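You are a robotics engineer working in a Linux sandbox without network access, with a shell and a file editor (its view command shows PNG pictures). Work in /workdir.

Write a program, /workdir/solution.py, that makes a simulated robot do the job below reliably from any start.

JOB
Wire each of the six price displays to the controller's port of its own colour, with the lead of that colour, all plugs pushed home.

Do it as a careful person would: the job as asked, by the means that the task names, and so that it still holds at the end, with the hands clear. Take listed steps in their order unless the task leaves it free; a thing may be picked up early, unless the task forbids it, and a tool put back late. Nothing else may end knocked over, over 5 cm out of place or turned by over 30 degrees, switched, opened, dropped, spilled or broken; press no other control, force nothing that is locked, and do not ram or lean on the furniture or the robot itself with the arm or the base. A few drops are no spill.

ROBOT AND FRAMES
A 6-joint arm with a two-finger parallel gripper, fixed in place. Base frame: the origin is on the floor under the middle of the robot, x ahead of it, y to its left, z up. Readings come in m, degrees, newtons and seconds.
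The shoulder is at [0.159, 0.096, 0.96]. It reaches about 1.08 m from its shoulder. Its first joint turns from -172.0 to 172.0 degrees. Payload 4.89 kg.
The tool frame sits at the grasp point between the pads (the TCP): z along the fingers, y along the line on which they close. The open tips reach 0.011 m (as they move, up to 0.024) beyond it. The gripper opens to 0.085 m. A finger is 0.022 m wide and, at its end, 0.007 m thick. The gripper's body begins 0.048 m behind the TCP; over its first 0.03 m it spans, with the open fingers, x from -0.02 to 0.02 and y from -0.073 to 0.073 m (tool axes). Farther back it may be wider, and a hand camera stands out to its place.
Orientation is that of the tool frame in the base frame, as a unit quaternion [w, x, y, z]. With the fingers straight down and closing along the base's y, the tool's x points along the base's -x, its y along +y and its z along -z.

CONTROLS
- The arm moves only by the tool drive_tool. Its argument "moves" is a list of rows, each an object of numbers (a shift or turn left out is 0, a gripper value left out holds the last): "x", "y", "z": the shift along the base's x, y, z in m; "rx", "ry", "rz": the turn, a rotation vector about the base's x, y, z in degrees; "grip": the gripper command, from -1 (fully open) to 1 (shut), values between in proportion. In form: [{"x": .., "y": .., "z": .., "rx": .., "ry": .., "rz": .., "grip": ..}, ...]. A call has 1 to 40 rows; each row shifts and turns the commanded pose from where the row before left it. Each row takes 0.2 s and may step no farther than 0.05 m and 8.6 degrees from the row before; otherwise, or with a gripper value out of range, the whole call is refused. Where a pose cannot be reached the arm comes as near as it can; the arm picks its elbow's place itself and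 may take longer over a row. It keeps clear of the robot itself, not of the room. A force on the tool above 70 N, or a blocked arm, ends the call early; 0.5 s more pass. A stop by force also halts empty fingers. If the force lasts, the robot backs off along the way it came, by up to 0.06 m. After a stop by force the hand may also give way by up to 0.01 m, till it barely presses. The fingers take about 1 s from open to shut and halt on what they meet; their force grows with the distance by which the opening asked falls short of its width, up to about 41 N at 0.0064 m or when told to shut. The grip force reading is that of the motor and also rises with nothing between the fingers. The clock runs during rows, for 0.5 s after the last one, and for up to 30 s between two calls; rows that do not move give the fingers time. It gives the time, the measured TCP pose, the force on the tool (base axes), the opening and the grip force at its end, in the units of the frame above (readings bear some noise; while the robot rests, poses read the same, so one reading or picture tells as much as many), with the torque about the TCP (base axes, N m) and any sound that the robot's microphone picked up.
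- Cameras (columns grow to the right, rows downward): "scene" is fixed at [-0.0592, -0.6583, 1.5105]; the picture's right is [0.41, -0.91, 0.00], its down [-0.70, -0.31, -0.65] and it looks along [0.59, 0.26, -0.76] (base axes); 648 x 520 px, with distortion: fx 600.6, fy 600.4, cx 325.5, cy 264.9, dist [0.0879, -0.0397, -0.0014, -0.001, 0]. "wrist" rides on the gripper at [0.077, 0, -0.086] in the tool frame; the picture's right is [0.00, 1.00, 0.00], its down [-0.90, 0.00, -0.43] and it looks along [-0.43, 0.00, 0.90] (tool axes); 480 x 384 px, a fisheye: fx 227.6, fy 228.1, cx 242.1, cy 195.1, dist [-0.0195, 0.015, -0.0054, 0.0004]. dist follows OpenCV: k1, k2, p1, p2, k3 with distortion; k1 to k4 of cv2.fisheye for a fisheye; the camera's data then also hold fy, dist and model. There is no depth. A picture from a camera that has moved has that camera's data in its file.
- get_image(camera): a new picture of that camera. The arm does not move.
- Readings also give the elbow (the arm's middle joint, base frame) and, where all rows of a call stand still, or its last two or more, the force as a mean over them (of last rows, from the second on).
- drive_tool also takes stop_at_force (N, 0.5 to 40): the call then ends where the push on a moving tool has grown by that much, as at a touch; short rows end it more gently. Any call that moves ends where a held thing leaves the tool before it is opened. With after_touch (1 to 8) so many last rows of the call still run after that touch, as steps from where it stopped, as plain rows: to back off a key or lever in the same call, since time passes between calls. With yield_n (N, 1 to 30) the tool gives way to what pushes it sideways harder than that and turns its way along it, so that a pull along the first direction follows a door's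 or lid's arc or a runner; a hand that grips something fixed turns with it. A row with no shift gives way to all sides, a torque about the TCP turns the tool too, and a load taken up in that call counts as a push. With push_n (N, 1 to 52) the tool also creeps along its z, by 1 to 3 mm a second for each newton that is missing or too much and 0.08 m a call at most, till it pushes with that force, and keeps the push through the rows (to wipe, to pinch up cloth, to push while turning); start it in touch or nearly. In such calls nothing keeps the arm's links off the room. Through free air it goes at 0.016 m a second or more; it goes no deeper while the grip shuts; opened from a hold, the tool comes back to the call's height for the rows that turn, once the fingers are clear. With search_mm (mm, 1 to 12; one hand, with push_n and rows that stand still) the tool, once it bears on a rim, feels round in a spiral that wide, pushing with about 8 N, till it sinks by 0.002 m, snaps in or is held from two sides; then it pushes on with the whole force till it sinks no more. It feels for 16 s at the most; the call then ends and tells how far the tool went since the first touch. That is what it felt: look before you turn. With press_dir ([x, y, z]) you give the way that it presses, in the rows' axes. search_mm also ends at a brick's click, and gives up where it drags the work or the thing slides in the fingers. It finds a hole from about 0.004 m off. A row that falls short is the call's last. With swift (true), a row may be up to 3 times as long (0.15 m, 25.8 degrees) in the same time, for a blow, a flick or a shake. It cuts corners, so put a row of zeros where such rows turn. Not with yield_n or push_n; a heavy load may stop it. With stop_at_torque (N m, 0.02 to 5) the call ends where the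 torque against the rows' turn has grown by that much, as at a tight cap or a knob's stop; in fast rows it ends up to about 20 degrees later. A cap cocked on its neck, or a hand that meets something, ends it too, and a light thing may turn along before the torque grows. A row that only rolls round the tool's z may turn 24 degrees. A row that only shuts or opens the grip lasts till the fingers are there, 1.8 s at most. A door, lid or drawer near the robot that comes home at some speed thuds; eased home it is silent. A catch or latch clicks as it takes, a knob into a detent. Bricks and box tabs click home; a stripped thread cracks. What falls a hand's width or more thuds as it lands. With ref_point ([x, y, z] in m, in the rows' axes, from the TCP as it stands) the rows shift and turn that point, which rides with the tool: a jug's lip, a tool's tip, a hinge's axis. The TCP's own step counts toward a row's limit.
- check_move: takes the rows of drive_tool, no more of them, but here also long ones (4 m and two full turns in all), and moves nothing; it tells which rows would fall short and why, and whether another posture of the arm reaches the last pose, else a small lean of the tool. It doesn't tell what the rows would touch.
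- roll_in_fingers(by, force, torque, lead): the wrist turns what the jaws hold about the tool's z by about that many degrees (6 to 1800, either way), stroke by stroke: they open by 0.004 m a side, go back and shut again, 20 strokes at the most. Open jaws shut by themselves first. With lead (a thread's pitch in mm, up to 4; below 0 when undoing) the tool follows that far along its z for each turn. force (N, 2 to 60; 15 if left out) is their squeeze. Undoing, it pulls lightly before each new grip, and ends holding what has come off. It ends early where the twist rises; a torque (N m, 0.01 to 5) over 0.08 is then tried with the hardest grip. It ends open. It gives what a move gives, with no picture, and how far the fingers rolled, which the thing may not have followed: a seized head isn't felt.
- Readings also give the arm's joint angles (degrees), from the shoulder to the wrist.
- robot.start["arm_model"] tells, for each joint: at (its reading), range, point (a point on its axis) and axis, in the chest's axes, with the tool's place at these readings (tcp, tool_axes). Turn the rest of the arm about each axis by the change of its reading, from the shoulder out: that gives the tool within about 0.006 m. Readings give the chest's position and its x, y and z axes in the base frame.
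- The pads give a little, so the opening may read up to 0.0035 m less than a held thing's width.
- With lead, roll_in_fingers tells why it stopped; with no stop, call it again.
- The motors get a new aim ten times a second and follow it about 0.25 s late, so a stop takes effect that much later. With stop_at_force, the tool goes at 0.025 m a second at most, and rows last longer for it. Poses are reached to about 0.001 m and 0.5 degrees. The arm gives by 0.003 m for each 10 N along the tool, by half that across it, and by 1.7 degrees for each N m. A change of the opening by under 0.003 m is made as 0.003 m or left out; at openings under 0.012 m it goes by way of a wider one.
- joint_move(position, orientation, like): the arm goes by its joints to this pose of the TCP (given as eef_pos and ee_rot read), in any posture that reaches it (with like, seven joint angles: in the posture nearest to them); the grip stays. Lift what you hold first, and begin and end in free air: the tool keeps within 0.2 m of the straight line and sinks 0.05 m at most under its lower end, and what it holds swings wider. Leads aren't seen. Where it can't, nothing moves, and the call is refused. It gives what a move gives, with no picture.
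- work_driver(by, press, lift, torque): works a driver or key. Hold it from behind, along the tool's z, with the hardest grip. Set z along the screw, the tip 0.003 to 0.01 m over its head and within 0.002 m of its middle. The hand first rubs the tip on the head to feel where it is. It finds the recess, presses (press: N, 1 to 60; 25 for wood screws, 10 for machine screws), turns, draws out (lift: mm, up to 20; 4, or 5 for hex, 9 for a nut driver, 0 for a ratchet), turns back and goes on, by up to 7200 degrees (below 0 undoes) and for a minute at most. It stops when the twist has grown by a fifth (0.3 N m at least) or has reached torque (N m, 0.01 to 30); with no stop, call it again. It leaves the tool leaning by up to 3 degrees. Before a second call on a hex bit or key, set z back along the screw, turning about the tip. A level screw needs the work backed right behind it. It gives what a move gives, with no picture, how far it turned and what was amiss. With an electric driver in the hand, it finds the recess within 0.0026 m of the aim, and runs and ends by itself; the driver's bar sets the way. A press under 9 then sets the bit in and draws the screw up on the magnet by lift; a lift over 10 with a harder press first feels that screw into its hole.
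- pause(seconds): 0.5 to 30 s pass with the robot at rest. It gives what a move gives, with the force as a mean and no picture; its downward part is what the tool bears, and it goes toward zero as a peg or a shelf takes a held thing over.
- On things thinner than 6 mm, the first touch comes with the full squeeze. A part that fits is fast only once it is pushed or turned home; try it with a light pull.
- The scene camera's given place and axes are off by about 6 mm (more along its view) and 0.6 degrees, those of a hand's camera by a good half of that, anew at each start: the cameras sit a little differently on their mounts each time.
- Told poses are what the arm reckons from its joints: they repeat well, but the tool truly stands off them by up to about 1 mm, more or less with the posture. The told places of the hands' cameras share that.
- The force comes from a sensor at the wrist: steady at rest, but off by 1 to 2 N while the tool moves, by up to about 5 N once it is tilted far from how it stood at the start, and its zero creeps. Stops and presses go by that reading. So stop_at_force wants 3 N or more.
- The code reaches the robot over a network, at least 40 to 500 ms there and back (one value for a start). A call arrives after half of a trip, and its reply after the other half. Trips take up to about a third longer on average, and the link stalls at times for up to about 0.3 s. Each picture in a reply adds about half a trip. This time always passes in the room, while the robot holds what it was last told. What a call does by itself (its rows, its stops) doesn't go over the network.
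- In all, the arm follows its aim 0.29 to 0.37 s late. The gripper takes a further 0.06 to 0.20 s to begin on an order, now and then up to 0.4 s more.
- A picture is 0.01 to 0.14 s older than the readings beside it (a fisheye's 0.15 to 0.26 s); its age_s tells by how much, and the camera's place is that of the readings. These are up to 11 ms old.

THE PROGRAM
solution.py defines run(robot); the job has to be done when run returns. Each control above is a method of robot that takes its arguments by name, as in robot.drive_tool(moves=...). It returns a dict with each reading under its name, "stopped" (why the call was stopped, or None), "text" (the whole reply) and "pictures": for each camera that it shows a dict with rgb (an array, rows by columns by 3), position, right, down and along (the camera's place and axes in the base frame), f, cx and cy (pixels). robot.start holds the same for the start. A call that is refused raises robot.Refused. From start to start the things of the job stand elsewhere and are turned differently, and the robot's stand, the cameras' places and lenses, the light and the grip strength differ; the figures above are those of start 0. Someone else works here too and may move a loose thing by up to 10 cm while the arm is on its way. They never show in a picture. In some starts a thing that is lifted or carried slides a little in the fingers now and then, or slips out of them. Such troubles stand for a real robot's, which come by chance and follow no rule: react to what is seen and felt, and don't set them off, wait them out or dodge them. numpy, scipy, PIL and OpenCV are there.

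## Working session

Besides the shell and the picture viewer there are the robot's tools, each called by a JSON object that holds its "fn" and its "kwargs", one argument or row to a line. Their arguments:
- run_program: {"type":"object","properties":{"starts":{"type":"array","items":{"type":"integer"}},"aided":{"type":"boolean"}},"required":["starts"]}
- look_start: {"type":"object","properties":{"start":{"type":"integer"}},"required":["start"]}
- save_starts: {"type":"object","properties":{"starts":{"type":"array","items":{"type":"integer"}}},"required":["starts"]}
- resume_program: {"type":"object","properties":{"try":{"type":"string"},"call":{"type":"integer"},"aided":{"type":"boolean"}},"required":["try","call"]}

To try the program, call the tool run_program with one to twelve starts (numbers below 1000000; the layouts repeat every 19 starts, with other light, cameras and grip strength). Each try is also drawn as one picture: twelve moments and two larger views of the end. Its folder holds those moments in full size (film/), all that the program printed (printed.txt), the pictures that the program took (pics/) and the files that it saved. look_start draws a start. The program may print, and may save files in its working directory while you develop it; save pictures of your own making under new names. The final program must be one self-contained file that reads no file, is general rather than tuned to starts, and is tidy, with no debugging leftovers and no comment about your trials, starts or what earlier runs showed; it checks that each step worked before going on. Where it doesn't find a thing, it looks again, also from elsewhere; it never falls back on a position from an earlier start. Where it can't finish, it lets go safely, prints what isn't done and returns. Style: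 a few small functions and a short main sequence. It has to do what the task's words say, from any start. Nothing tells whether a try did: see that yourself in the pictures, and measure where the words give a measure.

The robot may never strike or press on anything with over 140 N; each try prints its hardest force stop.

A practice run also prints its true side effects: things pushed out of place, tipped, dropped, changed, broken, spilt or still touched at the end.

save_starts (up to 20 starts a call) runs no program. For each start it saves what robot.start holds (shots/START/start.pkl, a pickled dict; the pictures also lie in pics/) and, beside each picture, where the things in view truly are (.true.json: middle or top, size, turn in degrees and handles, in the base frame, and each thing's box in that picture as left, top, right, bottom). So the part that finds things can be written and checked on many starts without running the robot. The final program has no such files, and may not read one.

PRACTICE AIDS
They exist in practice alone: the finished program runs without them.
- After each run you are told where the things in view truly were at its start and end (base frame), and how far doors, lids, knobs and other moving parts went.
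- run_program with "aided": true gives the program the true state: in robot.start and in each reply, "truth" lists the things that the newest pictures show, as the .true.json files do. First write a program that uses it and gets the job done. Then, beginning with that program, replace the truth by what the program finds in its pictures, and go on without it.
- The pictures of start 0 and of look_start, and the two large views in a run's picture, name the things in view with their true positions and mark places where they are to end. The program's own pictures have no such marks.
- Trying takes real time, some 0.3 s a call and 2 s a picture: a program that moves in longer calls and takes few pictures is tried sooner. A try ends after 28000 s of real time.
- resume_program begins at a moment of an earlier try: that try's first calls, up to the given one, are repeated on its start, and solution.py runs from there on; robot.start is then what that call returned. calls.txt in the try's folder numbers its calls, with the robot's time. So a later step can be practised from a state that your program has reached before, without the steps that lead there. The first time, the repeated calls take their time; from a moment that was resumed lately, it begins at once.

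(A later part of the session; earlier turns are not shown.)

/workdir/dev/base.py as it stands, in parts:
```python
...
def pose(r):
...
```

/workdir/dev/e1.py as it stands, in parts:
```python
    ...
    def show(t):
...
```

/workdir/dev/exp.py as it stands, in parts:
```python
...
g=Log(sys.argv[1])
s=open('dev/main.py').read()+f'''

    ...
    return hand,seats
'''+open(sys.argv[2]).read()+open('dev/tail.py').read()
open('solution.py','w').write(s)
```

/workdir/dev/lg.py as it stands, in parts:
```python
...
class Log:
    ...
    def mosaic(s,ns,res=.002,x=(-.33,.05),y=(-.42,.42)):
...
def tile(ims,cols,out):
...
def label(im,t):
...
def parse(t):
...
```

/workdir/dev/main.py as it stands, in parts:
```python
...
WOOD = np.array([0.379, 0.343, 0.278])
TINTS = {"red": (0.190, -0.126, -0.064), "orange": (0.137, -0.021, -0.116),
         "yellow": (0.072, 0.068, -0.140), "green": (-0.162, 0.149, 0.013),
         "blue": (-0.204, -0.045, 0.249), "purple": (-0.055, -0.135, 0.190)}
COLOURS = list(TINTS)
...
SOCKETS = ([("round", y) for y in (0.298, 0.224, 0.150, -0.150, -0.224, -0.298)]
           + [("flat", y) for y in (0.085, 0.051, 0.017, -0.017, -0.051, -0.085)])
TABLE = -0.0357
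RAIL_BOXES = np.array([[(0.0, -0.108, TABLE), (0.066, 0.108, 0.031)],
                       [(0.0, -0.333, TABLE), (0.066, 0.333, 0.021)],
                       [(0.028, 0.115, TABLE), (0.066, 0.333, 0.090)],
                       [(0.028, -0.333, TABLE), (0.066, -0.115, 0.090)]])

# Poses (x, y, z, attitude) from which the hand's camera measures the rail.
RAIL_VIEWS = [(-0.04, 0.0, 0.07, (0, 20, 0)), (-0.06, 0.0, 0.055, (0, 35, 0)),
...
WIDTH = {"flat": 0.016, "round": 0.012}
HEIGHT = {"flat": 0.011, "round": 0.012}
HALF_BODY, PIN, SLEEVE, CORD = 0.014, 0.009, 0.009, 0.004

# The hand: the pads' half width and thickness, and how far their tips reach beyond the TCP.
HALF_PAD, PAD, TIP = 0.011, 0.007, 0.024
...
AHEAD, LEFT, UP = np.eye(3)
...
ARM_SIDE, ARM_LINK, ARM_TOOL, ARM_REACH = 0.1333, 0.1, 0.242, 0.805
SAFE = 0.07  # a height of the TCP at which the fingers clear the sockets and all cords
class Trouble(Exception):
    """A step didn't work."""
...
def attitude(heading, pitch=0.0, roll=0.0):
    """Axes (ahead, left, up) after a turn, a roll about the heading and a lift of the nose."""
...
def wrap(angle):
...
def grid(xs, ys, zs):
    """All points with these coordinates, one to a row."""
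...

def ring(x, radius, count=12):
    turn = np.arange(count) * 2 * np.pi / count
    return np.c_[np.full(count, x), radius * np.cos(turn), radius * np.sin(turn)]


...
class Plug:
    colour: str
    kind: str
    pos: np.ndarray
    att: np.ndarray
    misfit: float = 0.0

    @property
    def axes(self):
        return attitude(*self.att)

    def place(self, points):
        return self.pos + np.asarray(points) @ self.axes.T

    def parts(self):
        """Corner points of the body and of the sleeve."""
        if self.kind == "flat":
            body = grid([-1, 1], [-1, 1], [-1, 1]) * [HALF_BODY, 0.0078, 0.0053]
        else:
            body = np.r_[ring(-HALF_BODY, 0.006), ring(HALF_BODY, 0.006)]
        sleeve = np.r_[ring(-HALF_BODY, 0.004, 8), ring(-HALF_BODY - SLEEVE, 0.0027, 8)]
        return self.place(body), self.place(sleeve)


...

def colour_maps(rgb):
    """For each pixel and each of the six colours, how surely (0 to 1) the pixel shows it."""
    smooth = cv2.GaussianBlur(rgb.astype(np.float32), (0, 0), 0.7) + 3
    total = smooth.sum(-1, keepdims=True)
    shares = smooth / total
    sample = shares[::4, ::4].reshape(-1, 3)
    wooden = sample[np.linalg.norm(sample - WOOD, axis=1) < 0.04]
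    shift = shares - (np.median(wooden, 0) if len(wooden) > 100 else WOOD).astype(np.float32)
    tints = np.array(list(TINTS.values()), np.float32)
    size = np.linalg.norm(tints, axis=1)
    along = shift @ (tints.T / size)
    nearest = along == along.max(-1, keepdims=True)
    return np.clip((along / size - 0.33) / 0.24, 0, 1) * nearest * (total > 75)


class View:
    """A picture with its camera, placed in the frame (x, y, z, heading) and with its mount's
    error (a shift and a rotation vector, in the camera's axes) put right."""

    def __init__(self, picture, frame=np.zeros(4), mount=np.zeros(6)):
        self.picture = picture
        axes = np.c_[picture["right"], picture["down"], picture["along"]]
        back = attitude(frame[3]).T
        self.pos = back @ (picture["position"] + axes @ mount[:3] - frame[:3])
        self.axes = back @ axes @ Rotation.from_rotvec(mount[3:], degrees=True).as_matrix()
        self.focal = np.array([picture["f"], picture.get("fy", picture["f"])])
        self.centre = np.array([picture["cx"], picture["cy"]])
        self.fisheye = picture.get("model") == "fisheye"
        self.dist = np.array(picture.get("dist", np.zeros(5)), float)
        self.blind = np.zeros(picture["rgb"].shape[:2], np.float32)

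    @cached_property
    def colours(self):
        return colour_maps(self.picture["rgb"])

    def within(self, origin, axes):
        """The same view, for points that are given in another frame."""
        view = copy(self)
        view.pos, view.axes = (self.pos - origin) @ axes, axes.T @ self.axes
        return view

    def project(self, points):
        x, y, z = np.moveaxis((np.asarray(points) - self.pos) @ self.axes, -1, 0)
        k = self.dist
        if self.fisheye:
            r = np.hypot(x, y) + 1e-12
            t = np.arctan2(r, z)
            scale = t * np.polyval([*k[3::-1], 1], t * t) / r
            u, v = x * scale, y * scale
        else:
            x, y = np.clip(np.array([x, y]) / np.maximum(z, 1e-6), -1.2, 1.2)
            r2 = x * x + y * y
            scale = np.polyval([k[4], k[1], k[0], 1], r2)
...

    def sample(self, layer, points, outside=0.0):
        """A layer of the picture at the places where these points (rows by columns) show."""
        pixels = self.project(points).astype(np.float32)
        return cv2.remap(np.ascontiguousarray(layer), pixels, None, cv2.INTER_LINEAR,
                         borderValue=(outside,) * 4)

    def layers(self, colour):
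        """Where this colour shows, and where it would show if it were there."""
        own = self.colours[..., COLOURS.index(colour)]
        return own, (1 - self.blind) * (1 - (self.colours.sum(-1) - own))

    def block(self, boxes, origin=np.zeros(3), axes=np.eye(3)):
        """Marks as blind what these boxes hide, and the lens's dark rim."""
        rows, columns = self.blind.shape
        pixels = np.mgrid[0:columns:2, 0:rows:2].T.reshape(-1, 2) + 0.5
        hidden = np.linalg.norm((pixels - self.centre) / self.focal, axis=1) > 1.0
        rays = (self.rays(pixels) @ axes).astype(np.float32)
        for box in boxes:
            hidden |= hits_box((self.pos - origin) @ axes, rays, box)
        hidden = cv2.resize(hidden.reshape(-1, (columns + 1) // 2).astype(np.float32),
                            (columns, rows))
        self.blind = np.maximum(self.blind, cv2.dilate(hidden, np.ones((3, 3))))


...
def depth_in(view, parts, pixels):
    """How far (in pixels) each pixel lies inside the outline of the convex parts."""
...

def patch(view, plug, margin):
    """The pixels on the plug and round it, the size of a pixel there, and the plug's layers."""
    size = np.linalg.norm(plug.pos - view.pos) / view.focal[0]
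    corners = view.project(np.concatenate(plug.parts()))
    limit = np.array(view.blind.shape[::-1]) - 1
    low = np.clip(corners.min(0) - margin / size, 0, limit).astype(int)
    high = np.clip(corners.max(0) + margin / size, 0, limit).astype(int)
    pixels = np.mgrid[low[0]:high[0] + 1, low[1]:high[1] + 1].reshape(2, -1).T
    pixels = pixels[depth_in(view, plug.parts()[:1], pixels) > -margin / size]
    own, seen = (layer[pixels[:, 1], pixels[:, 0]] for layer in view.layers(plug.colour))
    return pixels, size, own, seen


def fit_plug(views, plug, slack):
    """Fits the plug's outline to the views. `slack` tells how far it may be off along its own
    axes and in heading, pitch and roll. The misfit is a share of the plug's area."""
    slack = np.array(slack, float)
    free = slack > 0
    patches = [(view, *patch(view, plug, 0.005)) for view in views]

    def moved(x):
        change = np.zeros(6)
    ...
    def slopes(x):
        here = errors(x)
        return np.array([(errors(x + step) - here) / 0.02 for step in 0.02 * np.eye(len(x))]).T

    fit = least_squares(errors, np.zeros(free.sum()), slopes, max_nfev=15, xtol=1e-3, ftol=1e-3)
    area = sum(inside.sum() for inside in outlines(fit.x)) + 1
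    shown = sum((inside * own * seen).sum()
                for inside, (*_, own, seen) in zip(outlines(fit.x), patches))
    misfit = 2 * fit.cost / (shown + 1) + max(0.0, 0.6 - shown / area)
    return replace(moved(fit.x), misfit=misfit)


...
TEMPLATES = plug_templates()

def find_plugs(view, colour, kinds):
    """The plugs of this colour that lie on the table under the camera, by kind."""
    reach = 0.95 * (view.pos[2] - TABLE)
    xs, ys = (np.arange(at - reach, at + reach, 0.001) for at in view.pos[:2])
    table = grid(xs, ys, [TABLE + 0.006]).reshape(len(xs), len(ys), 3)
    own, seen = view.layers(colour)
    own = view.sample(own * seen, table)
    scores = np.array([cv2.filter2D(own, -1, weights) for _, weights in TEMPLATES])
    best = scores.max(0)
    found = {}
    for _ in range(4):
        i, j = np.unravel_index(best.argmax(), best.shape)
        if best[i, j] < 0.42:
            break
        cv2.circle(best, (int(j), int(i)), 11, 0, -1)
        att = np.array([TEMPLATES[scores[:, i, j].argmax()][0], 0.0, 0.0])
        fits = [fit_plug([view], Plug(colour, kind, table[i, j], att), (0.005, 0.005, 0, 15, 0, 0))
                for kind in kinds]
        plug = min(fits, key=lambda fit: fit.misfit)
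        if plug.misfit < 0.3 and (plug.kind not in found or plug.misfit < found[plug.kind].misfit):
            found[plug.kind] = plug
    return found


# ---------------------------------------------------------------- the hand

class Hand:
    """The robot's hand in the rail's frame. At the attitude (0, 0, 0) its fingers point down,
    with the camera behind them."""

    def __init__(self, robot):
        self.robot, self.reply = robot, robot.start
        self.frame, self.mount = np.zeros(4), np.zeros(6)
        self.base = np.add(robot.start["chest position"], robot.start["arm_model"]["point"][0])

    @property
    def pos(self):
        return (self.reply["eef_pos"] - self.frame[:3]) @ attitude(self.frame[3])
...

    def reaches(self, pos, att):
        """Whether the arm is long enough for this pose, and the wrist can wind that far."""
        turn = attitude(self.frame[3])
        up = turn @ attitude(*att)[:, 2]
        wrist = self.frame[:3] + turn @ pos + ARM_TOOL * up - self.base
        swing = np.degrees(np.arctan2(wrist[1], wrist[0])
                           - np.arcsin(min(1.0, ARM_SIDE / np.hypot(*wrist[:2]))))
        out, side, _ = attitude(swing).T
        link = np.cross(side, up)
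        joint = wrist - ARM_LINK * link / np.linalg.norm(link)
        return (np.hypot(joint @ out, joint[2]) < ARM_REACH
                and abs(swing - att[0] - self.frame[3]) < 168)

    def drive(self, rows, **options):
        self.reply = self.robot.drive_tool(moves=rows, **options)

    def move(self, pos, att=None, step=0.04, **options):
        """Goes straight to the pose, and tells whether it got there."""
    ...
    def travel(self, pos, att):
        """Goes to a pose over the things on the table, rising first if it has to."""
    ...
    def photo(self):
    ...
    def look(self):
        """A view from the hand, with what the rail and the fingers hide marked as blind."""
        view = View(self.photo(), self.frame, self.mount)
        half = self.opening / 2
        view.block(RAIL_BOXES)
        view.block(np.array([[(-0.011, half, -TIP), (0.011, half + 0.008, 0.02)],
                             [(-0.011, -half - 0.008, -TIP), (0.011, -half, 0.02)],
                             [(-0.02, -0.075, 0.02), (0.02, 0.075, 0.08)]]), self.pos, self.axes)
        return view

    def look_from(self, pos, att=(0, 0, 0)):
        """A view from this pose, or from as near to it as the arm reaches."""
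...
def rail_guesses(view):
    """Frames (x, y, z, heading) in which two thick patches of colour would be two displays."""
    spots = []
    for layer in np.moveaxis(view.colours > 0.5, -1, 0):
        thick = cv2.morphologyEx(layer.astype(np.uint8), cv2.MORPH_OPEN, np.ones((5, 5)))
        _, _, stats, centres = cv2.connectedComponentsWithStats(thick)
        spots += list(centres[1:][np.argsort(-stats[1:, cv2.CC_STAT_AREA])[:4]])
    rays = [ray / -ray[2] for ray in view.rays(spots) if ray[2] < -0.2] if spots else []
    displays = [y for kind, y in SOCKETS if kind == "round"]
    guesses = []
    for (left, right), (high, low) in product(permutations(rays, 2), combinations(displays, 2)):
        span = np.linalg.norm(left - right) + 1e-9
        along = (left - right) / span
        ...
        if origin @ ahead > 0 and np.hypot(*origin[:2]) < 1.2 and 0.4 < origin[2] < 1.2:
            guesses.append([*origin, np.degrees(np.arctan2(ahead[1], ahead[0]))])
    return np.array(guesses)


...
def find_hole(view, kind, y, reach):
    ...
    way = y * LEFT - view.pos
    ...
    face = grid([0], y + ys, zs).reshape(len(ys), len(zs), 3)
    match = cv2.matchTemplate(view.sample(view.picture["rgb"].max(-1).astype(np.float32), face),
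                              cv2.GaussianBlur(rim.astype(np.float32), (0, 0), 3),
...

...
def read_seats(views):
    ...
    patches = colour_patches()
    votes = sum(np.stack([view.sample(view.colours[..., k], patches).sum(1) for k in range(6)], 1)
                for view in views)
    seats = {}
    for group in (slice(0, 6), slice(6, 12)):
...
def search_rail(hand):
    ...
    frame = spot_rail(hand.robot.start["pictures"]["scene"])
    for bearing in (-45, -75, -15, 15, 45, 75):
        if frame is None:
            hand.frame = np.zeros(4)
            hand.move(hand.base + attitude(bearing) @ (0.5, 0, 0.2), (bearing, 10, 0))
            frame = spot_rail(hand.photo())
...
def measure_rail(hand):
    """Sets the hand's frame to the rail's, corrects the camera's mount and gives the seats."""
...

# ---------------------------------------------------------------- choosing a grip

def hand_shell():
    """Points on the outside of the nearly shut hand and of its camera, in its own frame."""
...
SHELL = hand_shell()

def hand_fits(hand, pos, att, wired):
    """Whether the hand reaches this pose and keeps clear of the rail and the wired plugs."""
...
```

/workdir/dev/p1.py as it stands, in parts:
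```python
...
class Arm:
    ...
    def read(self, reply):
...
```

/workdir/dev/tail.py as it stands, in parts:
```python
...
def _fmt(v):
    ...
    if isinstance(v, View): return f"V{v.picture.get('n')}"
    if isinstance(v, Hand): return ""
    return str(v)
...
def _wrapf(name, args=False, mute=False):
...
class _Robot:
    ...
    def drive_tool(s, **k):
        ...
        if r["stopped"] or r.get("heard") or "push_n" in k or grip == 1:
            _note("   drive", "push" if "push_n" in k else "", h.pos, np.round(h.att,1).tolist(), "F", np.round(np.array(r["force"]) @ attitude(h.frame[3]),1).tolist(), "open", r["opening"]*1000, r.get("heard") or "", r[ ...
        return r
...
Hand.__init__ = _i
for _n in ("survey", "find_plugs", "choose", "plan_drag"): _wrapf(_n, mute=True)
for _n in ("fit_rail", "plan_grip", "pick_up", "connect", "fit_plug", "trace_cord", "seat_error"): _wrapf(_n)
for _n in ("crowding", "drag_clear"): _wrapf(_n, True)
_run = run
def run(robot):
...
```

```bash
cd /workdir
python3 - <<'E'
s=open('dev/main.py').read()
def cut(a,b,new):
    global s
    i=s.index(a); j=s.index(b,i) if b else len(s)
    s=s[:i]+new+s[j:]
s=s.replace('''    misfit: float = 0.0

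    @property
    def axes''','''    misfit: float = 0.0
    view: "View" = None
    cord: np.ndarray = None

    @property
    def name(self):
        return self.colour, self.kind

    @property
    def axes''')
s=s.replace('''HALF_BODY, PIN, SLEEVE, CORD = 0.014, 0.009, 0.009, 0.004
''','''HALF_BODY, PIN, SLEEVE = 0.014, 0.009, 0.009
CORD_LENGTH, CORD_STEP = 0.38, 0.005
''')
s=s.replace('''def ring(''','''def level(heading):
    """Level unit vectors (x, y) for one heading or many."""
    return np.stack([np.cos(np.radians(heading)), np.sin(np.radians(heading))], -1)


def bearing(way):
    return np.degrees(np.arctan2(way[..., 1], way[..., 0]))


def ring(''')
cut('    def sample(self, layer, points','    def layers(','''    def sample(self, layers, points, outside=0.0):
        """The picture's layers at the places where these points (rows by columns) show."""
        pixels = self.project(points).astype(np.float32)
        return np.dstack([cv2.remap(layer, pixels, None, cv2.INTER_LINEAR, borderValue=outside)
                          for layer in cv2.split(layers.astype(np.float32))]).squeeze()

''')
cut('    def layers(self, colour)','    def block(','')
cut('def patch(','def fit_plug(','''def patch(view, plug, margin):
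    """The pixels on the plug and round it, which of them show its colour and which could."""
    margin *= view.focal[0] / np.linalg.norm(plug.pos - view.pos)
    body = plug.parts()[:1]
    corners, limit = view.project(body[0]), np.array(view.blind.shape[::-1]) - 1
    low, high = np.clip([corners.min(0) - margin, corners.max(0) + margin], 0, limit).astype(int)
    pixels = np.mgrid[low[0]:high[0] + 1, low[1]:high[1] + 1].reshape(2, -1).T
    pixels = pixels[depth_in(view, body, pixels) > -margin]
    colours, blind = view.colours[pixels[:, 1], pixels[:, 0]], view.blind[pixels[:, 1], pixels[:, 0]]
    own = colours[:, COLOURS.index(plug.colour)]
    return pixels, own, (1 - blind) * (1 - 0.8 * (colours.sum(1) - own))


''')
s=s.replace('''    misfit = 2 * fit.cost / (shown + 1) + max(0.0, 0.6 - shown / area)
''','''    misfit = min(2 * fit.cost / (shown + 1), 1.0) + max(0.0, 0.6 - shown / area)
''')
cut('def find_plugs(','# ---------------------------------------------------------------- the hand','''class Table:
    """The colours on the table, from above at 1 mm a cell, pieced together from several views."""
    CORNER, SIZE = np.array([-0.38, -0.48]), (440, 960)

    def __init__(self, views):
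        xs, ys = (low + 0.001 * np.arange(size) for low, size in zip(self.CORNER, self.SIZE))
        self.cells = grid(xs, ys, [TABLE + 0.005]).reshape(*self.SIZE, 3)
        far = np.array([np.linalg.norm(self.cells - view.pos, axis=-1)
                        + view.sample(view.blind, self.cells, 1.0) for view in views])
        self.views, self.source, self.blind = views, far.argmin(0), far.min(0) > 0.9
        self.colours = sum(view.sample(view.colours, self.cells)
                           * ((self.source == k) & ~self.blind)[..., None]
                           for k, view in enumerate(views))

    def index(self, points):
        """The cells in which these points lie, as an index."""
        cells = np.rint((np.asarray(points)[..., :2] - self.CORNER) * 1000).astype(int)
        return tuple(np.moveaxis(np.clip(cells, 0, np.array(self.SIZE) - 1), -1, 0))

    def layer(self, colour):
        return np.ascontiguousarray(self.colours[..., COLOURS.index(colour)])


def trace_cord(table, plug):
    """Points along the plug's cord from its sleeve on, followed under other cords too."""
    own = table.layer(plug.colour)
    hidden = 0.5 * np.maximum(table.colours.sum(-1) - own, table.blind)
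    shown = cv2.GaussianBlur(np.maximum(own, hidden), (0, 0), 0.8)
    turns = np.array([-26, -14, -6, 0, 6, 14, 26])
    paths = plug.place([[(-HALF_BODY - SLEEVE, 0, 0)]])[..., :2]
    headings, scores = plug.att[:1] + 180, np.zeros(1)
    for _ in range(int(CORD_LENGTH / CORD_STEP)):
        parents = np.repeat(np.arange(len(paths)), len(turns))
        headings = (headings[:, None] + turns).ravel()
        ends = paths[parents, -1] + CORD_STEP * level(headings)
        scores = (scores[:, None] - (turns / 45) ** 2).ravel() + shown[table.index(ends)]
        order = np.argsort(-scores)
        keys = np.rint(np.c_[ends / 0.002, headings / 12])[order] @ (1e6, 1e3, 1)
        keep = order[np.sort(np.unique(keys, return_index=True)[1])[:120]]
        paths = np.concatenate([paths[parents[keep]], ends[keep, None]], 1)
        headings, scores = headings[keep], scores[keep]
    return paths[0]


def cordless(table, plug):
    """How little (0 to 1) the first stretch of the plug's cord looks like a thin cord."""
    own, points = table.layer(plug.colour), plug.cord[1:25]
    side = 0.005 * level(bearing(plug.cord[2:26] - plug.cord[:24]) + 90)
    beside = np.minimum(own[table.index(points + side)], own[table.index(points - side)])
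    return 1 - np.clip(np.mean(own[table.index(points)] - beside) / 0.6, 0, 1)


def find_plugs(table, colour, kinds):
    """The likeliest places of these plugs of a lead; the misfit tells how doubtful each is."""
    scores = np.array([cv2.filter2D(table.layer(colour), -1, weights) for _, weights in TEMPLATES])
    best, options = scores.max(0), []
    while len(options) < 4 and best.max() > (0.42 if len(options) >= len(kinds) else 0.25):
        cell = np.unravel_index(best.argmax(), best.shape)
        cv2.circle(best, (int(cell[1]), int(cell[0])), 12, 0, -1)
        view, heading = table.views[table.source[cell]], TEMPLATES[scores[:, *cell].argmax()][0]
        fits = [fit_plug([view], Plug(colour, kind, table.cells[cell] + 0.0007 * UP,
                                      np.array([wrap(heading), 0.0, 0.0]), view=view),
                         (0.005, 0.005, 0, 15, 0, 0)) for kind in kinds]
        likeliest = min(fits, key=lambda fit: fit.misfit)
        likeliest.cord = trace_cord(table, likeliest)
        doubt = 0.5 * cordless(table, likeliest)
        options.append([replace(fit, misfit=fit.misfit + doubt, cord=likeliest.cord) for fit in fits])
    if not options:
        return []
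    chosen = linear_sum_assignment([[fit.misfit for fit in fits] for fits in options])
    return [options[row][column] for row, column in zip(*chosen)]


''')
s=s.replace("scores[:, *cell]","scores[:, cell[0], cell[1]]")
s=s.replace('''        self.base = np.add(robot.start["chest position"], robot.start["arm_model"]["point"][0])
''','''        self.base = np.add(robot.start["chest position"], robot.start["arm_model"]["point"][0])
        self.wired = {}
        self.heard = ""
''')
s=s.replace('''    def reaches(self, pos, att):''','''    @property
    def boxes(self):
        """Boxes round the rail's parts and the plugs that are wired."""
        size = np.array([(-HALF_BODY - SLEEVE, -0.009, -0.007), (HALF_BODY, 0.009, 0.007)])
        return np.array([*RAIL_BOXES, *(seat.pos + size for seat in self.wired.values())])

    def fits(self, pos, att):
        """Whether the hand reaches this pose and stays out of the boxes and from under them."""
        points, boxes = (pos + SHELL @ attitude(*att).T)[:, None], self.boxes
        inside = (points > boxes[:, 0] - (0.002, 0.002, 1)) & (points < boxes[:, 1] + 0.002)
        return not inside.all(-1).any() and self.reaches(pos, att)

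    def reaches(self, pos, att):''')
s=s.replace('''        swing = np.degrees(np.arctan2(wrist[1], wrist[0])
                           - np.arcsin(min(1.0, ARM_SIDE / np.hypot(*wrist[:2]))))
''','''        swing = bearing(wrist) - np.degrees(np.arcsin(min(1.0, ARM_SIDE / np.hypot(*wrist[:2]))))
''')
s=s.replace('''        self.reply = self.robot.drive_tool(moves=rows, **options)
''','''        self.reply = self.robot.drive_tool(moves=rows, **options)
        self.heard += f" {self.reply.get('heard') or ''}"
''')
s=s.replace("        view.block(RAIL_BOXES)\n","        view.block(self.boxes)\n")
s=s.replace("np.degrees(np.arctan2(ahead[1], ahead[0]))","bearing(ahead)")
s=s.replace('''    for bearing in (-45, -75, -15, 15, 45, 75):''','''    for swing in (-45, -75, -15, 15, 45, 75):''').replace("attitude(bearing) @ (0.5, 0, 0.2), (bearing, 10, 0)","attitude(swing) @ (0.5, 0, 0.2), (swing, 10, 0)")
cut('    votes = sum(np.stack(','    seats = {}','''    votes = sum(view.sample(view.colours, patches).sum(1) for view in views)
''')
s=s.replace('''view.sample(view.picture["rgb"].max(-1).astype(np.float32), face)''','''view.sample(view.picture["rgb"].max(-1), face)''')
i=s.index('def hand_shell'); j=s.index('def hand_fits'); shell=s[i:j]
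s=s.replace('class Hand:',shell+'class Hand:')
cut('# ---------------------------------------------------------------- choosing a grip',None,'''# ---------------------------------------------------------------- planning

def plan_grip(hand, point, headings, gap):
    """A pose that puts the pads' front edge over `point` and their tips `gap` above the table,
    as upright as can be; None if the hand doesn't fit there."""
    for pitch, heading, turns in product((5, 9, 14, 20, 26), headings, (0, -360, 360)):
        att = np.array([wrap(heading) + turns, pitch, 0])
        axes = attitude(*att)
        pos = np.r_[point[:2], TABLE + gap + 2 * HALF_PAD * axes[2, 0]] - axes @ (HALF_PAD, 0, -TIP)
        if hand.reaches(pos + 0.05 * UP, att) and hand.fits(pos, att):
            return pos, att
    return None


def crowding(view, plug):
    """How much of other leads (in square millimetres) lies on the plug, and how much of any
    lies beside it, where the pads would go."""
    anything = view.colours.sum(-1) * (1 - view.blind)
    others = anything * (view.colours[..., COLOURS.index(plug.colour)] == 0)
    for part in plug.parts():
        hull = cv2.convexHull(np.rint(view.project(part)).astype(np.int32))
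        cv2.fillConvexPoly(anything, hull, 0)
        cv2.polylines(anything, [hull], True, 0, 3)
    half = 500 * WIDTH[plug.kind]
    lanes = np.arange(half + 1, half + 11.5)
    top = grid(np.arange(-14, 14), np.arange(1.5 - half, half - 1), [5]) / 1000
    sides = grid(np.arange(-14, 12), np.r_[lanes, -lanes], [-2]) / 1000
    return (view.sample(others, plug.place(top)[None]).sum(),
            view.sample(anything, plug.place(sides)[None]).sum())


def plug_grip(hand, plug, view):
    """The pose for taking the plug by its sides, above the cords if any lie beside it; None if
    it can't be taken where it lies."""
    on_top, beside = crowding(view, plug)
    if on_top > 15 or beside > 160 or plug.misfit > 0.3:
        return None
    return plan_grip(hand, plug.place((HALF_BODY - 0.004, 0, 0)), plug.att[:1],
                     0.0042 if beside > 10 else 0.0006)


def next_lead(table, plugs, seats):
    """The colour to wire next, such that few leads are drawn from under others, and few plugs
    end under wired cords."""
    colours = sorted({plug.colour for plug in plugs})
    harm = Counter()
    for colour, plug in product(colours, plugs):
        ends = np.array([seats[colour, kind].place((-0.04, 0, 0))[:2] for kind in WIDTH])
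        depth = np.sqrt(0.17 ** 2 - (ends[0, 1] - ends[1, 1]) ** 2 / 4)
        loop = np.linspace(ends, ends.mean(0) - (depth, 0), 20).reshape(-1, 2)
        gap = np.linalg.norm(loop - plug.pos[:2], axis=1).min()
        harm[colour, plug.colour] += np.exp(-(gap / 0.035) ** 2)
        lying_on = table.layer(colour)[table.index(plug.cord[:40])].sum()
        harm[plug.colour, colour] += min(lying_on, 1.0) + 0.003 * crowding(plug.view, plug)[0] * 0
    return min(permutations(colours),
               key=lambda order: sum(harm[pair] for pair in combinations(order, 2)))[0]


def free_room(table, plug):
    """For each cell, how far it is (up to 4 cm) from all but the plug and its own near cord."""
    taken = ((table.colours.sum(-1) > 0.5) | table.blind).astype(np.uint8)
    own = np.zeros_like(taken)
    line = np.array(table.index(np.r_[[plug.place((HALF_BODY, 0, 0))[:2]], plug.cord[:20]]))
    cv2.polylines(own, [line[::-1].T.astype(np.int32)], False, 1, 22)
    taken[(own > 0) & (table.layer(plug.colour) > 0)] = 0
    return np.minimum(cv2.distanceTransform(1 - taken, cv2.DIST_L2, 3) / 1000, 0.04)


def cord_grips(hand, table, plug, rng):
    """Places on the plug's cord that the hand can take, the best first: each as the number of
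    its point and the hand's pose."""
    own, anything = table.layer(plug.colour), table.colours.sum(-1) + table.blind
    lanes = grid(np.arange(-12, 13), np.r_[-16:-3, 4:17], [0]) / 1000
    places = []
    for k in range(2, 50):
        heading = bearing(plug.cord[k - 2] - plug.cord[k + 2])
        clutter = anything[table.index(plug.cord[k] + (lanes @ attitude(heading).T)[:, :2])].sum()
        missing = 1 - own[table.index(plug.cord[k - 2:k + 3])].mean()
        places.append((clutter / 15 + 8 * missing + k / 8 + rng.random(), k, heading))
    for _, k, heading in sorted(places):
        for way in (heading, heading + 180):
            grip = plan_grip(hand, plug.cord[k] + HALF_PAD * level(way), [way], 0.0002)
            if grip:
                yield k, grip


def plan_tow(hand, table, plug, seats, rng):
    """Where to take the plug's cord and where to draw it, so that the plug ends lying free."""
    room = free_room(table, plug)
    courses, lengths = (part.ravel() for part in np.mgrid[0:360:10, 0.04:0.3:0.015])
    for _, (k, (pos, att)) in zip(range(12), cord_grips(hand, table, plug, rng)):
        ends = plug.cord[k] + lengths[:, None] * level(courses)
        places, leash = np.tile(plug.pos[:2], (len(ends), 1)), HALF_BODY + SLEEVE + k * CORD_STEP
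        for point in np.linspace(plug.cord[k], ends, 20):
            span = np.linalg.norm(places - point, axis=1, keepdims=True)
            places = point + (places - point) * np.minimum(1, leash / span)
        headings = bearing(places - ends)
        costs = (-100 * room[table.index(places)] + 4 * lengths + abs(headings) / 90
                 + 30 * np.maximum(0.05 - np.linalg.norm(places - plug.pos[:2], axis=1), 0)
                 + 0.5 * rng.random(len(ends)))
        allowed = inside(ends, TOW_ZONE) & inside(places, PLUG_ZONE)
        for other in (seat for seat in hand.wired.values() if seat.colour == plug.colour):
            allowed &= (np.linalg.norm(ends - other.place((-0.04, 0, 0))[:2], axis=1)
                        < CORD_LENGTH - k * CORD_STEP - 0.07)
        for j in [j for j in np.argsort(costs) if allowed[j]][:30]:
            turn = wrap(headings[j] - bearing(plug.cord[k - 2] - plug.cord[k + 2]))
            end = np.r_[ends[j] + (pos[:2] - plug.cord[k]), pos[2]], att + (turn, 0, 0)
            if hand.fits(*end) and plan_grip(hand, places[j], [headings[j]], 0.001):
                return (pos, att), end, places[j]
    raise Trouble("its cord can't be taken either")


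def inside(points, zone):
    return np.all((points > zone[0]) & (points < zone[1]), axis=-1)


# ---------------------------------------------------------------- handling

def survey(hand):
    stops = [(-0.12, y, 0.17) for y in (0.25, 0.08, -0.09, -0.26)]
    return Table([hand.look_from(stop) for stop in stops[::1 if hand.pos[1] > 0 else -1]])


def close_on(hand, pos, att):
    """Lowers the fingers gently to the pose and shuts them."""
    hand.move(pos + 0.022 * UP, att)
    hand.move(pos, att, step=0.005, stop_at_force=4)
    if hand.pos[2] > pos[2] + 0.005:
        raise Trouble("the fingers came down on something")
    hand.grip(0)


def let_go(hand):
    """Opens the fingers a little and lifts them clear."""
    hand.grip(max(hand.opening + 0.007, 0.014))
    hand.move(np.r_[hand.pos[:2], max(hand.pos[2], SAFE)] - 0.008 * AHEAD)


def tow(hand, table, plug, seats, rng):
    """Draws the plug by its cord to where it lies free."""
    start, end, _ = plan_tow(hand, table, plug, seats, rng)
    hand.grip(0.017)
    hand.travel(start[0] + 0.06 * UP, start[1])
    close_on(hand, *start)
    if not 0.001 < hand.opening < 0.005:
        raise Trouble("the fingers missed its cord")
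    if (hand.move(start[0] + 0.02 * UP, stop_at_force=5)
            and hand.move(0.15 * start[0] + 0.85 * end[0] + 0.02 * UP, end[1], stop_at_force=5)):
        hand.move(end[0] + 0.004 * UP, step=0.005, stop_at_force=5)
    let_go(hand)


def pick_up(hand, plug):
    """Takes the plug by its sides, and gives its pose in the hand's frame."""
    pos, att = plug_grip(hand, plug, plug.view)
    hand.grip(WIDTH[plug.kind] + 0.007)
    hand.travel(pos + 0.05 * UP, att)
    view = hand.look()
    propped = crowding(view, plug)[1] > 10
    plug = fit_plug([plug.view, view], plug, (0.003, 0.003, 0.001 * propped, 6, 3 * propped, 0))
    grip = plug_grip(hand, plug, view)
    if grip is None:
        raise Trouble("from close by it doesn't lie free")
    close_on(hand, *grip)
    check_hold(hand, plug)
    return replace(plug, pos=(plug.pos - hand.pos) @ hand.axes * [1, 0, 1],
                   att=np.array([0, plug.att[1] - hand.att[1], 0]))


def check_hold(hand, plug):
    if abs(hand.opening - WIDTH[plug.kind] + 0.0003) > 0.001:
        raise Trouble("the fingers don't hold it by its sides")


def see_held(hand, held):
    """The held plug's pose as the camera sees it. Its tilt shows poorly, so only a large change
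    of that is believed."""
    view = View(hand.photo(), hand.frame, hand.mount).within(hand.pos, hand.axes)
    shifted = fit_plug([view], held, (0.004, 0.002, 0, 0, 0, 0))
    tilted = fit_plug([view], shifted, (0.004, 0.002, 0, 0, 8, 0))
    held = tilted if abs(tilted.att[1] - held.att[1]) > 8 else shifted
    if held.misfit > 0.35 or not -30 < held.att[1] < 2 or not -0.002 < held.pos[0] < 0.012:
        raise Trouble("it sits badly in the fingers")
    return held


def pose_for(hand, held, seat, offset):
    """The hand's pose that sets the held plug level, at this offset from its seat. Where the arm
    is too short for that, it leans to the side about a round plug."""
    for roll in (0, 10, 20, 30, -10, -20, -30, 0) if seat.kind == "round" else (0,):
        att = np.array([0, -held.att[1], roll])
        pos = seat.pos - attitude(*att) @ held.pos
        if hand.reaches(pos + 0.02 * UP, att):
            break
    return pos + offset, att


def push_home(hand, held):
    """Feels for the hole and pushes, rocking the plug if it jams. Tells whether it snapped in."""
    turn = attitude(hand.frame[3])

    def push(rows, **options):
        pin = turn @ hand.axes @ held.place((HALF_BODY + 0.006, 0, 0))
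        hand.drive(rows, push_n=22, press_dir=turn[:, 0].tolist(), ref_point=pin.tolist(), **options)
        return "snap" in str(hand.reply.get("heard"))

    if push([{}] * 3, search_mm=5):
        return True
    if (hand.pos + hand.axes @ held.pos)[0] < -HALF_BODY - PIN + 0.0005:
        return False
    for dip in (4, 4, -12, -4, -4):
        row = dict(zip(("rx", "ry"), (np.sign(dip) * turn[:2, 1]).tolist()))
        if push([row] * abs(dip)):
            return True
    return False


def plug_in(hand, held, seat):
    """Carries the held plug to its socket and pushes it home."""
    hand.move(np.r_[hand.pos[:2], 0.05], stop_at_force=6)
    for _ in range(2):
        if not hand.move(*pose_for(hand, held, seat, (-0.1, 0, 0.025)), stop_at_force=6):
            raise Trouble("its cord is caught")
        check_hold(hand, held)
        held = see_held(hand, held)
        hand.move(*pose_for(hand, held, seat, (-0.019, 0, 0.02)))
        hand.move(*pose_for(hand, held, seat, (-PIN - 0.005, 0, 0)))
        if push_home(hand, held):
            hand.wired[seat.name] = seat
            return
        hand.move(hand.pos - 0.02 * AHEAD, step=0.005)
    raise Trouble("it doesn't go in")


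def put_down(hand, table, plug):
    """Lays what the fingers hold on a free spot near by, and lets go."""
    if hand.opening > 0.002 and hand.reply["finger_force"] > 10 and hand.pos[2] > 0.005:
        costs = np.linalg.norm(table.cells - hand.pos, axis=-1) - 4 * free_room(table, plug)
        costs[~inside(table.cells[..., :2], PLUG_ZONE)] = 9
        spot = table.cells.reshape(-1, 3)[costs.argmin()]
        pos, att = plan_grip(hand, spot, [0], 0.003) or (np.r_[hand.pos[:2], 0], hand.att)
        hand.move(np.r_[pos[:2], hand.pos[2]], att, stop_at_force=6)
        hand.move(np.r_[hand.pos[:2], pos[2]], step=0.005, stop_at_force=4)
    let_go(hand)


def next_plug(hand, table, seats):
    """The plug to wire next: that of a lead begun, or else the flat one of the best lead."""
    todo = [name for name in seats if name not in hand.wired]
    begun = [name for name in todo if any(name[0] == colour for colour, _ in hand.wired)]
    names = begun or todo
    plugs = [plug for colour in {colour for colour, _ in names}
             for plug in find_plugs(table, colour, [k for c, k in names if c == colour])]
    if not plugs:
        raise Trouble("no plug is in sight")
    colour = next_lead(table, plugs, seats)
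    return min((plug for plug in plugs if plug.colour == colour),
               key=lambda plug: (plug_grip(hand, plug, plug.view) is None, plug.kind))


def wire_all(hand, seats):
    rng, tries, stuck = np.random.default_rng(0), 0, None
    while len(hand.wired) < len(seats) and tries < 30:
        tries += 1
        table = survey(hand)
        plug = next_plug(hand, table, seats)
        try:
            if plug.name == stuck or plug_grip(hand, plug, plug.view) is None:
                stuck = None
                tow(hand, table, plug, seats, rng)
            else:
                stuck = plug.name
                plug_in(hand, pick_up(hand, plug), seats[plug.name])
                let_go(hand)
        except Trouble as trouble:
            print(*plug.name, "plug:", trouble)
            put_down(hand, table, plug)


def run(robot):
    hand = Hand(robot)
    try:
        seats = measure_rail(hand)
        wire_all(hand, seats)
        for y in (0.224, 0, -0.224):
            hand.look_from((0.04, y, 0.135))
        survey(hand)
    except Trouble as trouble:
        print("Stopped:", trouble)
    todo = [name for name in product(COLOURS, WIDTH) if name not in hand.wired]
    if todo:
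        print("Not plugged in:", ", ".join(f"{colour} {kind} plug" for colour, kind in todo))
''')
s=s.replace('''# Poses (x, y, z, attitude) from''','''# Where (low and high x, y) a plug may be laid, and where the hand may draw a cord to.
PLUG_ZONE = np.array([(-0.23, -0.34), (-0.075, 0.30)])
TOW_ZONE = np.array([(-0.285, -0.37), (-0.07, 0.32)])

# Poses (x, y, z, attitude) from''')
s=s.replace(" + 0.003 * crowding(plug.view, plug)[0] * 0","")
open('dev/main.py','w').write(s)
E
cat > dev/t3.py <<'E'
# offline: plugs, cords and tow plans on a logged survey.  t3.py run:call ...
import sys,time; sys.path.insert(0,'dev')
from lg import *
ims=[]
for a in sys.argv[1:]:
    d,n=a.split(':'); g=Log(d); n=int(n); ns=[m for m in sorted(g.L) if m<=n][-4:]
    seats={(c,k):Plug(c,k,np.array([-HALF_BODY,y,0]),np.zeros(3)) for c,(k,y) in zip([dict((c[0],c) for c in COLOURS)[x] for x in "roygbpyropgb"],SOCKETS)}
    wired={}; last=None
    for l in g.lines:
        if l and int(l.split('|')[0])<=n:
            if 'pick_up ->' in l: last=parse(l).name
            if 'snap' in l: wired[last]=seats[last]
    V=[]
    for m in ns: h=g.hand(m); h.wired=wired; V.append(h.look())
    t=time.time(); T=Table(V); res=.0012; X=(-.32,.02); Y=(-.39,.39); im=g.mosaic(ns,res,X,Y)
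    px=lambda P:np.rint(np.c_[(Y[1]-np.asarray(P)[:,1])/res,(X[1]-np.asarray(P)[:,0])/res]).astype(np.int32)
    out=[]; plugs=[]
    for c in COLOURS:
        ks=[k for k in WIDTH if (c,k) not in wired]
        for p in find_plugs(T,c,ks) if ks else []:
            plugs.append(p); gr=plug_grip(h,p,p.view); out.append(f'{c[0]}{p.kind[0]} {p.misfit:.2f} {np.round(crowding(p.view,p)).astype(int).tolist()} {"-" if gr is None else gr[1][1]}')
            cv2.polylines(im,[cv2.convexHull(px(p.parts()[0]))],True,(255,255,255) if gr else (0,0,0),1)
            for q in px(p.cord[:40]): cv2.circle(im,tuple(map(int,q)),1,(0,0,0) if p.kind=='flat' else (255,255,255),-1)
            if gr is None:
                try:
                    s_,e_,pl=plan_tow(h,T,p,seats,np.random.default_rng(0))[:3]; A=px([s_[0],e_[0],np.r_[pl,0]])
                    cv2.arrowedLine(im,tuple(map(int,A[0])),tuple(map(int,A[1])),(255,0,255),1,tipLength=.08); cv2.circle(im,tuple(map(int,A[2])),8,(255,0,255),1)
                except Trouble as e: out[-1]+=' notow'
    print(a,round(time.time()-t,1),next_lead(T,plugs,seats) if plugs else '','|',', '.join(out)); ims.append(label(im,a))
tile(ims,2,'v/a.png')
E
python3 dev/t3.py 008_0:29 008_2:29 008_0:140 008_0:291 008_2:167 008_2:234
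```

```text
008_0:29 5.1 purple | rf 0.06 [0, 15] 5.0, rr 0.04 [3, 49] 5.0, of 0.04 [0, 0] 5.0, or 0.07 [0, 0] 5.0, yf 0.04 [0, 0] 5.0, yr 0.06 [0, 42] 5.0, gf 0.03 [0, 0] 5.0, gr 0.04 [0, 0] 5.0, br 0.03 [0, 0] 5.0, bf 0.03 [0, 0] 5.0, pf 0.04 [1, 0] 5.0, pr 0.03 [0, 0] 5.0
008_2:29 4.9 blue | rf 0.04 [0, 0] 5.0, rr 0.04 [0, 0] 5.0, or 0.04 [0, 0] 5.0, of 0.04 [0, 0] 5.0, yr 0.03 [0, 0] 5.0, yf 0.05 [0, 0] 5.0, gf 0.04 [0, 0] 5.0, gr 0.05 [0, 0] 5.0, bf 0.03 [0, 0] 5.0, br 0.03 [0, 0] 5.0, pf 0.05 [0, 0] 5.0, pr 0.04 [0, 0] 5.0
008_0:140 4.1 purple | rr 0.03 [0, 16] 5.0, rf 0.09 [0, 43] 5.0, yf 0.14 [9, 47] 5.0, yr 0.06 [0, 41] 5.0, gf 0.03 [0, 0] 5.0, gr 0.04 [0, 0] 5.0, br 0.05 [0, 98] -, pr 0.03 [0, 0] 5.0, pf 0.05 [68, 51] -
008_0:291 3.4 purple | rr 0.03 [2, 45] 5.0, rf 0.09 [11, 77] 5.0, yf 0.13 [10, 47] 5.0, yr 0.06 [8, 84] 5.0, br 0.03 [0, 92] -, pr 0.03 [0, 0] 5.0, pf 0.05 [70, 59] -
008_2:167 3.2 red | rr 0.03 [1, 5] 5.0, rf 0.08 [0, 0] 5.0, yr 0.03 [0, 0] 5.0, yf 0.10 [61, 20] -, br 0.03 [0, 0] 20.0, pr 0.04 [0, 4] 5.0, pf 0.57 [176, 10] -
008_2:234 2.5 yellow | yr 0.03 [0, 0] 5.0, yf 0.12 [66, 24] -, br 0.03 [0, 0] 20.0, pf 0.49 [0, 28] -, pr 0.67 [29, 21] -
```

View /workdir/v/a.png

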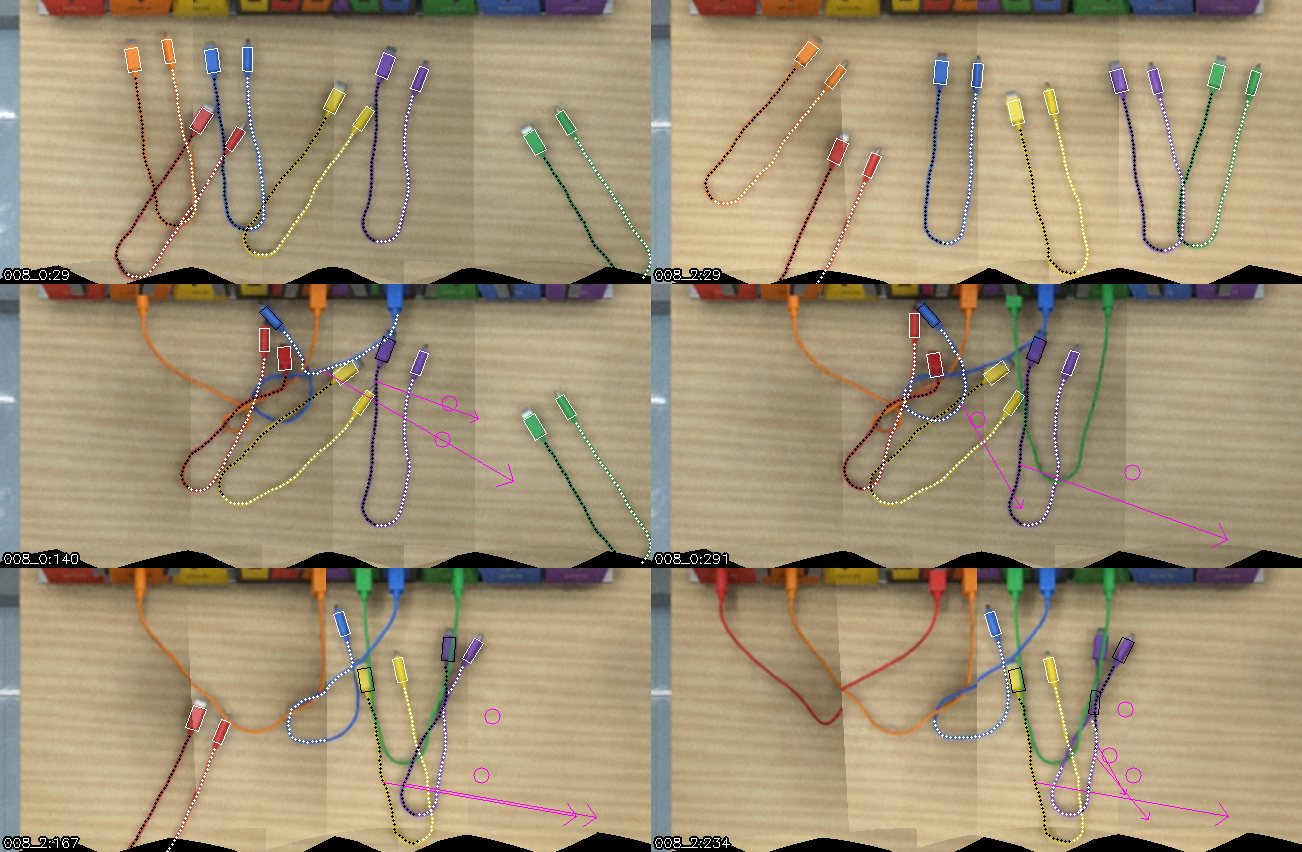

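```bash
cd /workdir; python3 - <<'E'
s=open('dev/main.py').read()
def rep(a,b):
    global s
    assert a in s,a
    s=s.replace(a,b)
def cut(a,b,new):
    global s
    i=s.index(a); j=s.index(b,i) if b else len(s)
    s=s[:i]+new+s[j:]
cut('def colour_maps(','class View','''def colour_shift(rgb):
    """For each pixel, how its shares of red, green and blue differ from the table's."""
    smooth = cv2.GaussianBlur(rgb.astype(np.float32), (0, 0), 0.7) + 3
    shares = smooth / smooth.sum(-1, keepdims=True)
    sample = shares[::4, ::4].reshape(-1, 3)
    wooden = sample[np.linalg.norm(sample - WOOD, axis=1) < 0.04]
    return shares - (np.median(wooden, 0) if len(wooden) > 100 else WOOD).astype(np.float32)


''')
rep('''    @cached_property
    def colours(self):
        return colour_maps(self.picture["rgb"])
''','''    @cached_property
    def colours(self):
        """For each pixel and each of the six colours, how surely (0 to 1) the pixel shows it."""
        rgb, tints = self.picture["rgb"], np.array(list(TINTS.values()), np.float32)
        size = np.linalg.norm(tints, axis=1)
        along = colour_shift(rgb) @ (tints.T / size)
        nearest = (along == along.max(-1, keepdims=True)) & (rgb.sum(-1, keepdims=True) > 66)
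        return np.clip((along / size - 0.33) / 0.24, 0, 1) * nearest

    @cached_property
    def bare(self):
        """The pixels that show the bare table."""
        return np.linalg.norm(colour_shift(self.picture["rgb"]), axis=-1) < 0.06
''')
cut('        self.colours = sum(view.sample(view.colours, self.cells)','    def index(','''        layers = sum(view.sample(np.dstack([view.colours, view.bare]), self.cells)
                     * ((self.source == k) & ~self.blind)[..., None] for k, view in enumerate(views))
        self.colours, self.bare = layers[..., :-1], layers[..., -1] > 0.5

''')
rep("np.array([-0.38, -0.48]), (440, 960)","np.array([-0.40, -0.48]), (460, 960)")
rep('''    chosen = linear_sum_assignment([[fit.misfit for fit in fits] for fits in options])''','''    chosen = linear_sum_assignment([[np.tanh(3 * fit.misfit) for fit in fits] for fits in options])''')
cut('    taken = ((table.colours','def cord_grips','''    line = np.array(table.index(np.r_[[plug.place((HALF_BODY, 0, 0))[:2]], plug.cord[:20]]))
    near = cv2.polylines(np.zeros(table.SIZE, np.uint8), [line[::-1].T.astype(np.int32)], False, 1, 24)
    others = table.colours.sum(-1) - table.layer(plug.colour) > 0.3
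    free = table.bare | (near > 0) & ~others & ~table.blind
    return np.minimum(cv2.distanceTransform(free.astype(np.uint8), cv2.DIST_L2, 3) / 1000, 0.04)


''')
rep("TOW_ZONE = np.array([(-0.285, -0.37), (-0.07, 0.32)])","TOW_ZONE = np.array([(-0.32, -0.37), (-0.07, 0.32)])")
rep("PLUG_ZONE = np.array([(-0.23, -0.34), (-0.075, 0.30)])","PLUG_ZONE = np.array([(-0.26, -0.34), (-0.075, 0.30)])")
open('dev/main.py','w').write(s)
t=open('dev/tail.py').read()
i=t.index('for _n in ("survey"'); j=t.index('_run = run')
t=t[:i]+'''for _n in ("survey", "next_plug", "plan_tow", "see_held"): _wrapf(_n, mute=True)
for _n in ("pick_up", "fit_plug", "seat_error", "push_home", "tow", "plug_in", "put_down"): _wrapf(_n)
for _n in ("crowding",): _wrapf(_n)
'''+t[j:]
t=t.replace('''    if isinstance(v, Hand): return ""''','''    if isinstance(v, (Hand, Table)): return ""''').replace('r["stopped"] or "")','(r["stopped"] or "")[16:50])').replace('''"push" if "push_n" in k else ""''','''"search" if "search_mm" in k else "push" if "push_n" in k else ""''')
open('dev/tail.py','w').write(t)
E
python3 dev/t3.py 008_2:234 008_0:291; python3 - <<'E'
import os,sys; os.chdir('/workdir'); sys.path.insert(0,'dev')
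from lg import *
ims=[]
for d,n in(('008_0',291),('008_2',234)):
    g=Log(d); T=Table([g.view(m) for m in [m for m in sorted(g.L) if m<=n][-4:]])
    ims.append((np.dstack([T.bare*200,T.bare*200,T.blind*200])[::-2,::-2]).astype(np.uint8))
tile(ims,2,'v/a.png')
E
cat dev/main.py dev/tail.py > solution.py
```

```text
008_2:234 2.8 yellow | yr 0.03 [0, 0] 5.0, yf 0.12 [66, 24] -, br 0.03 [0, 0] 20.0, pr 0.04 [0, 5] 5.0, pf 1.14 [39, 0] -
008_0:291 3.4 purple | rr 0.03 [2, 45] 5.0, rf 0.09 [11, 77] 5.0, yf 0.13 [10, 47] 5.0, yr 0.06 [8, 84] 5.0, br 0.03 [0, 92] -, pr 0.03 [0, 0] 5.0, pf 0.05 [70, 59] -
```

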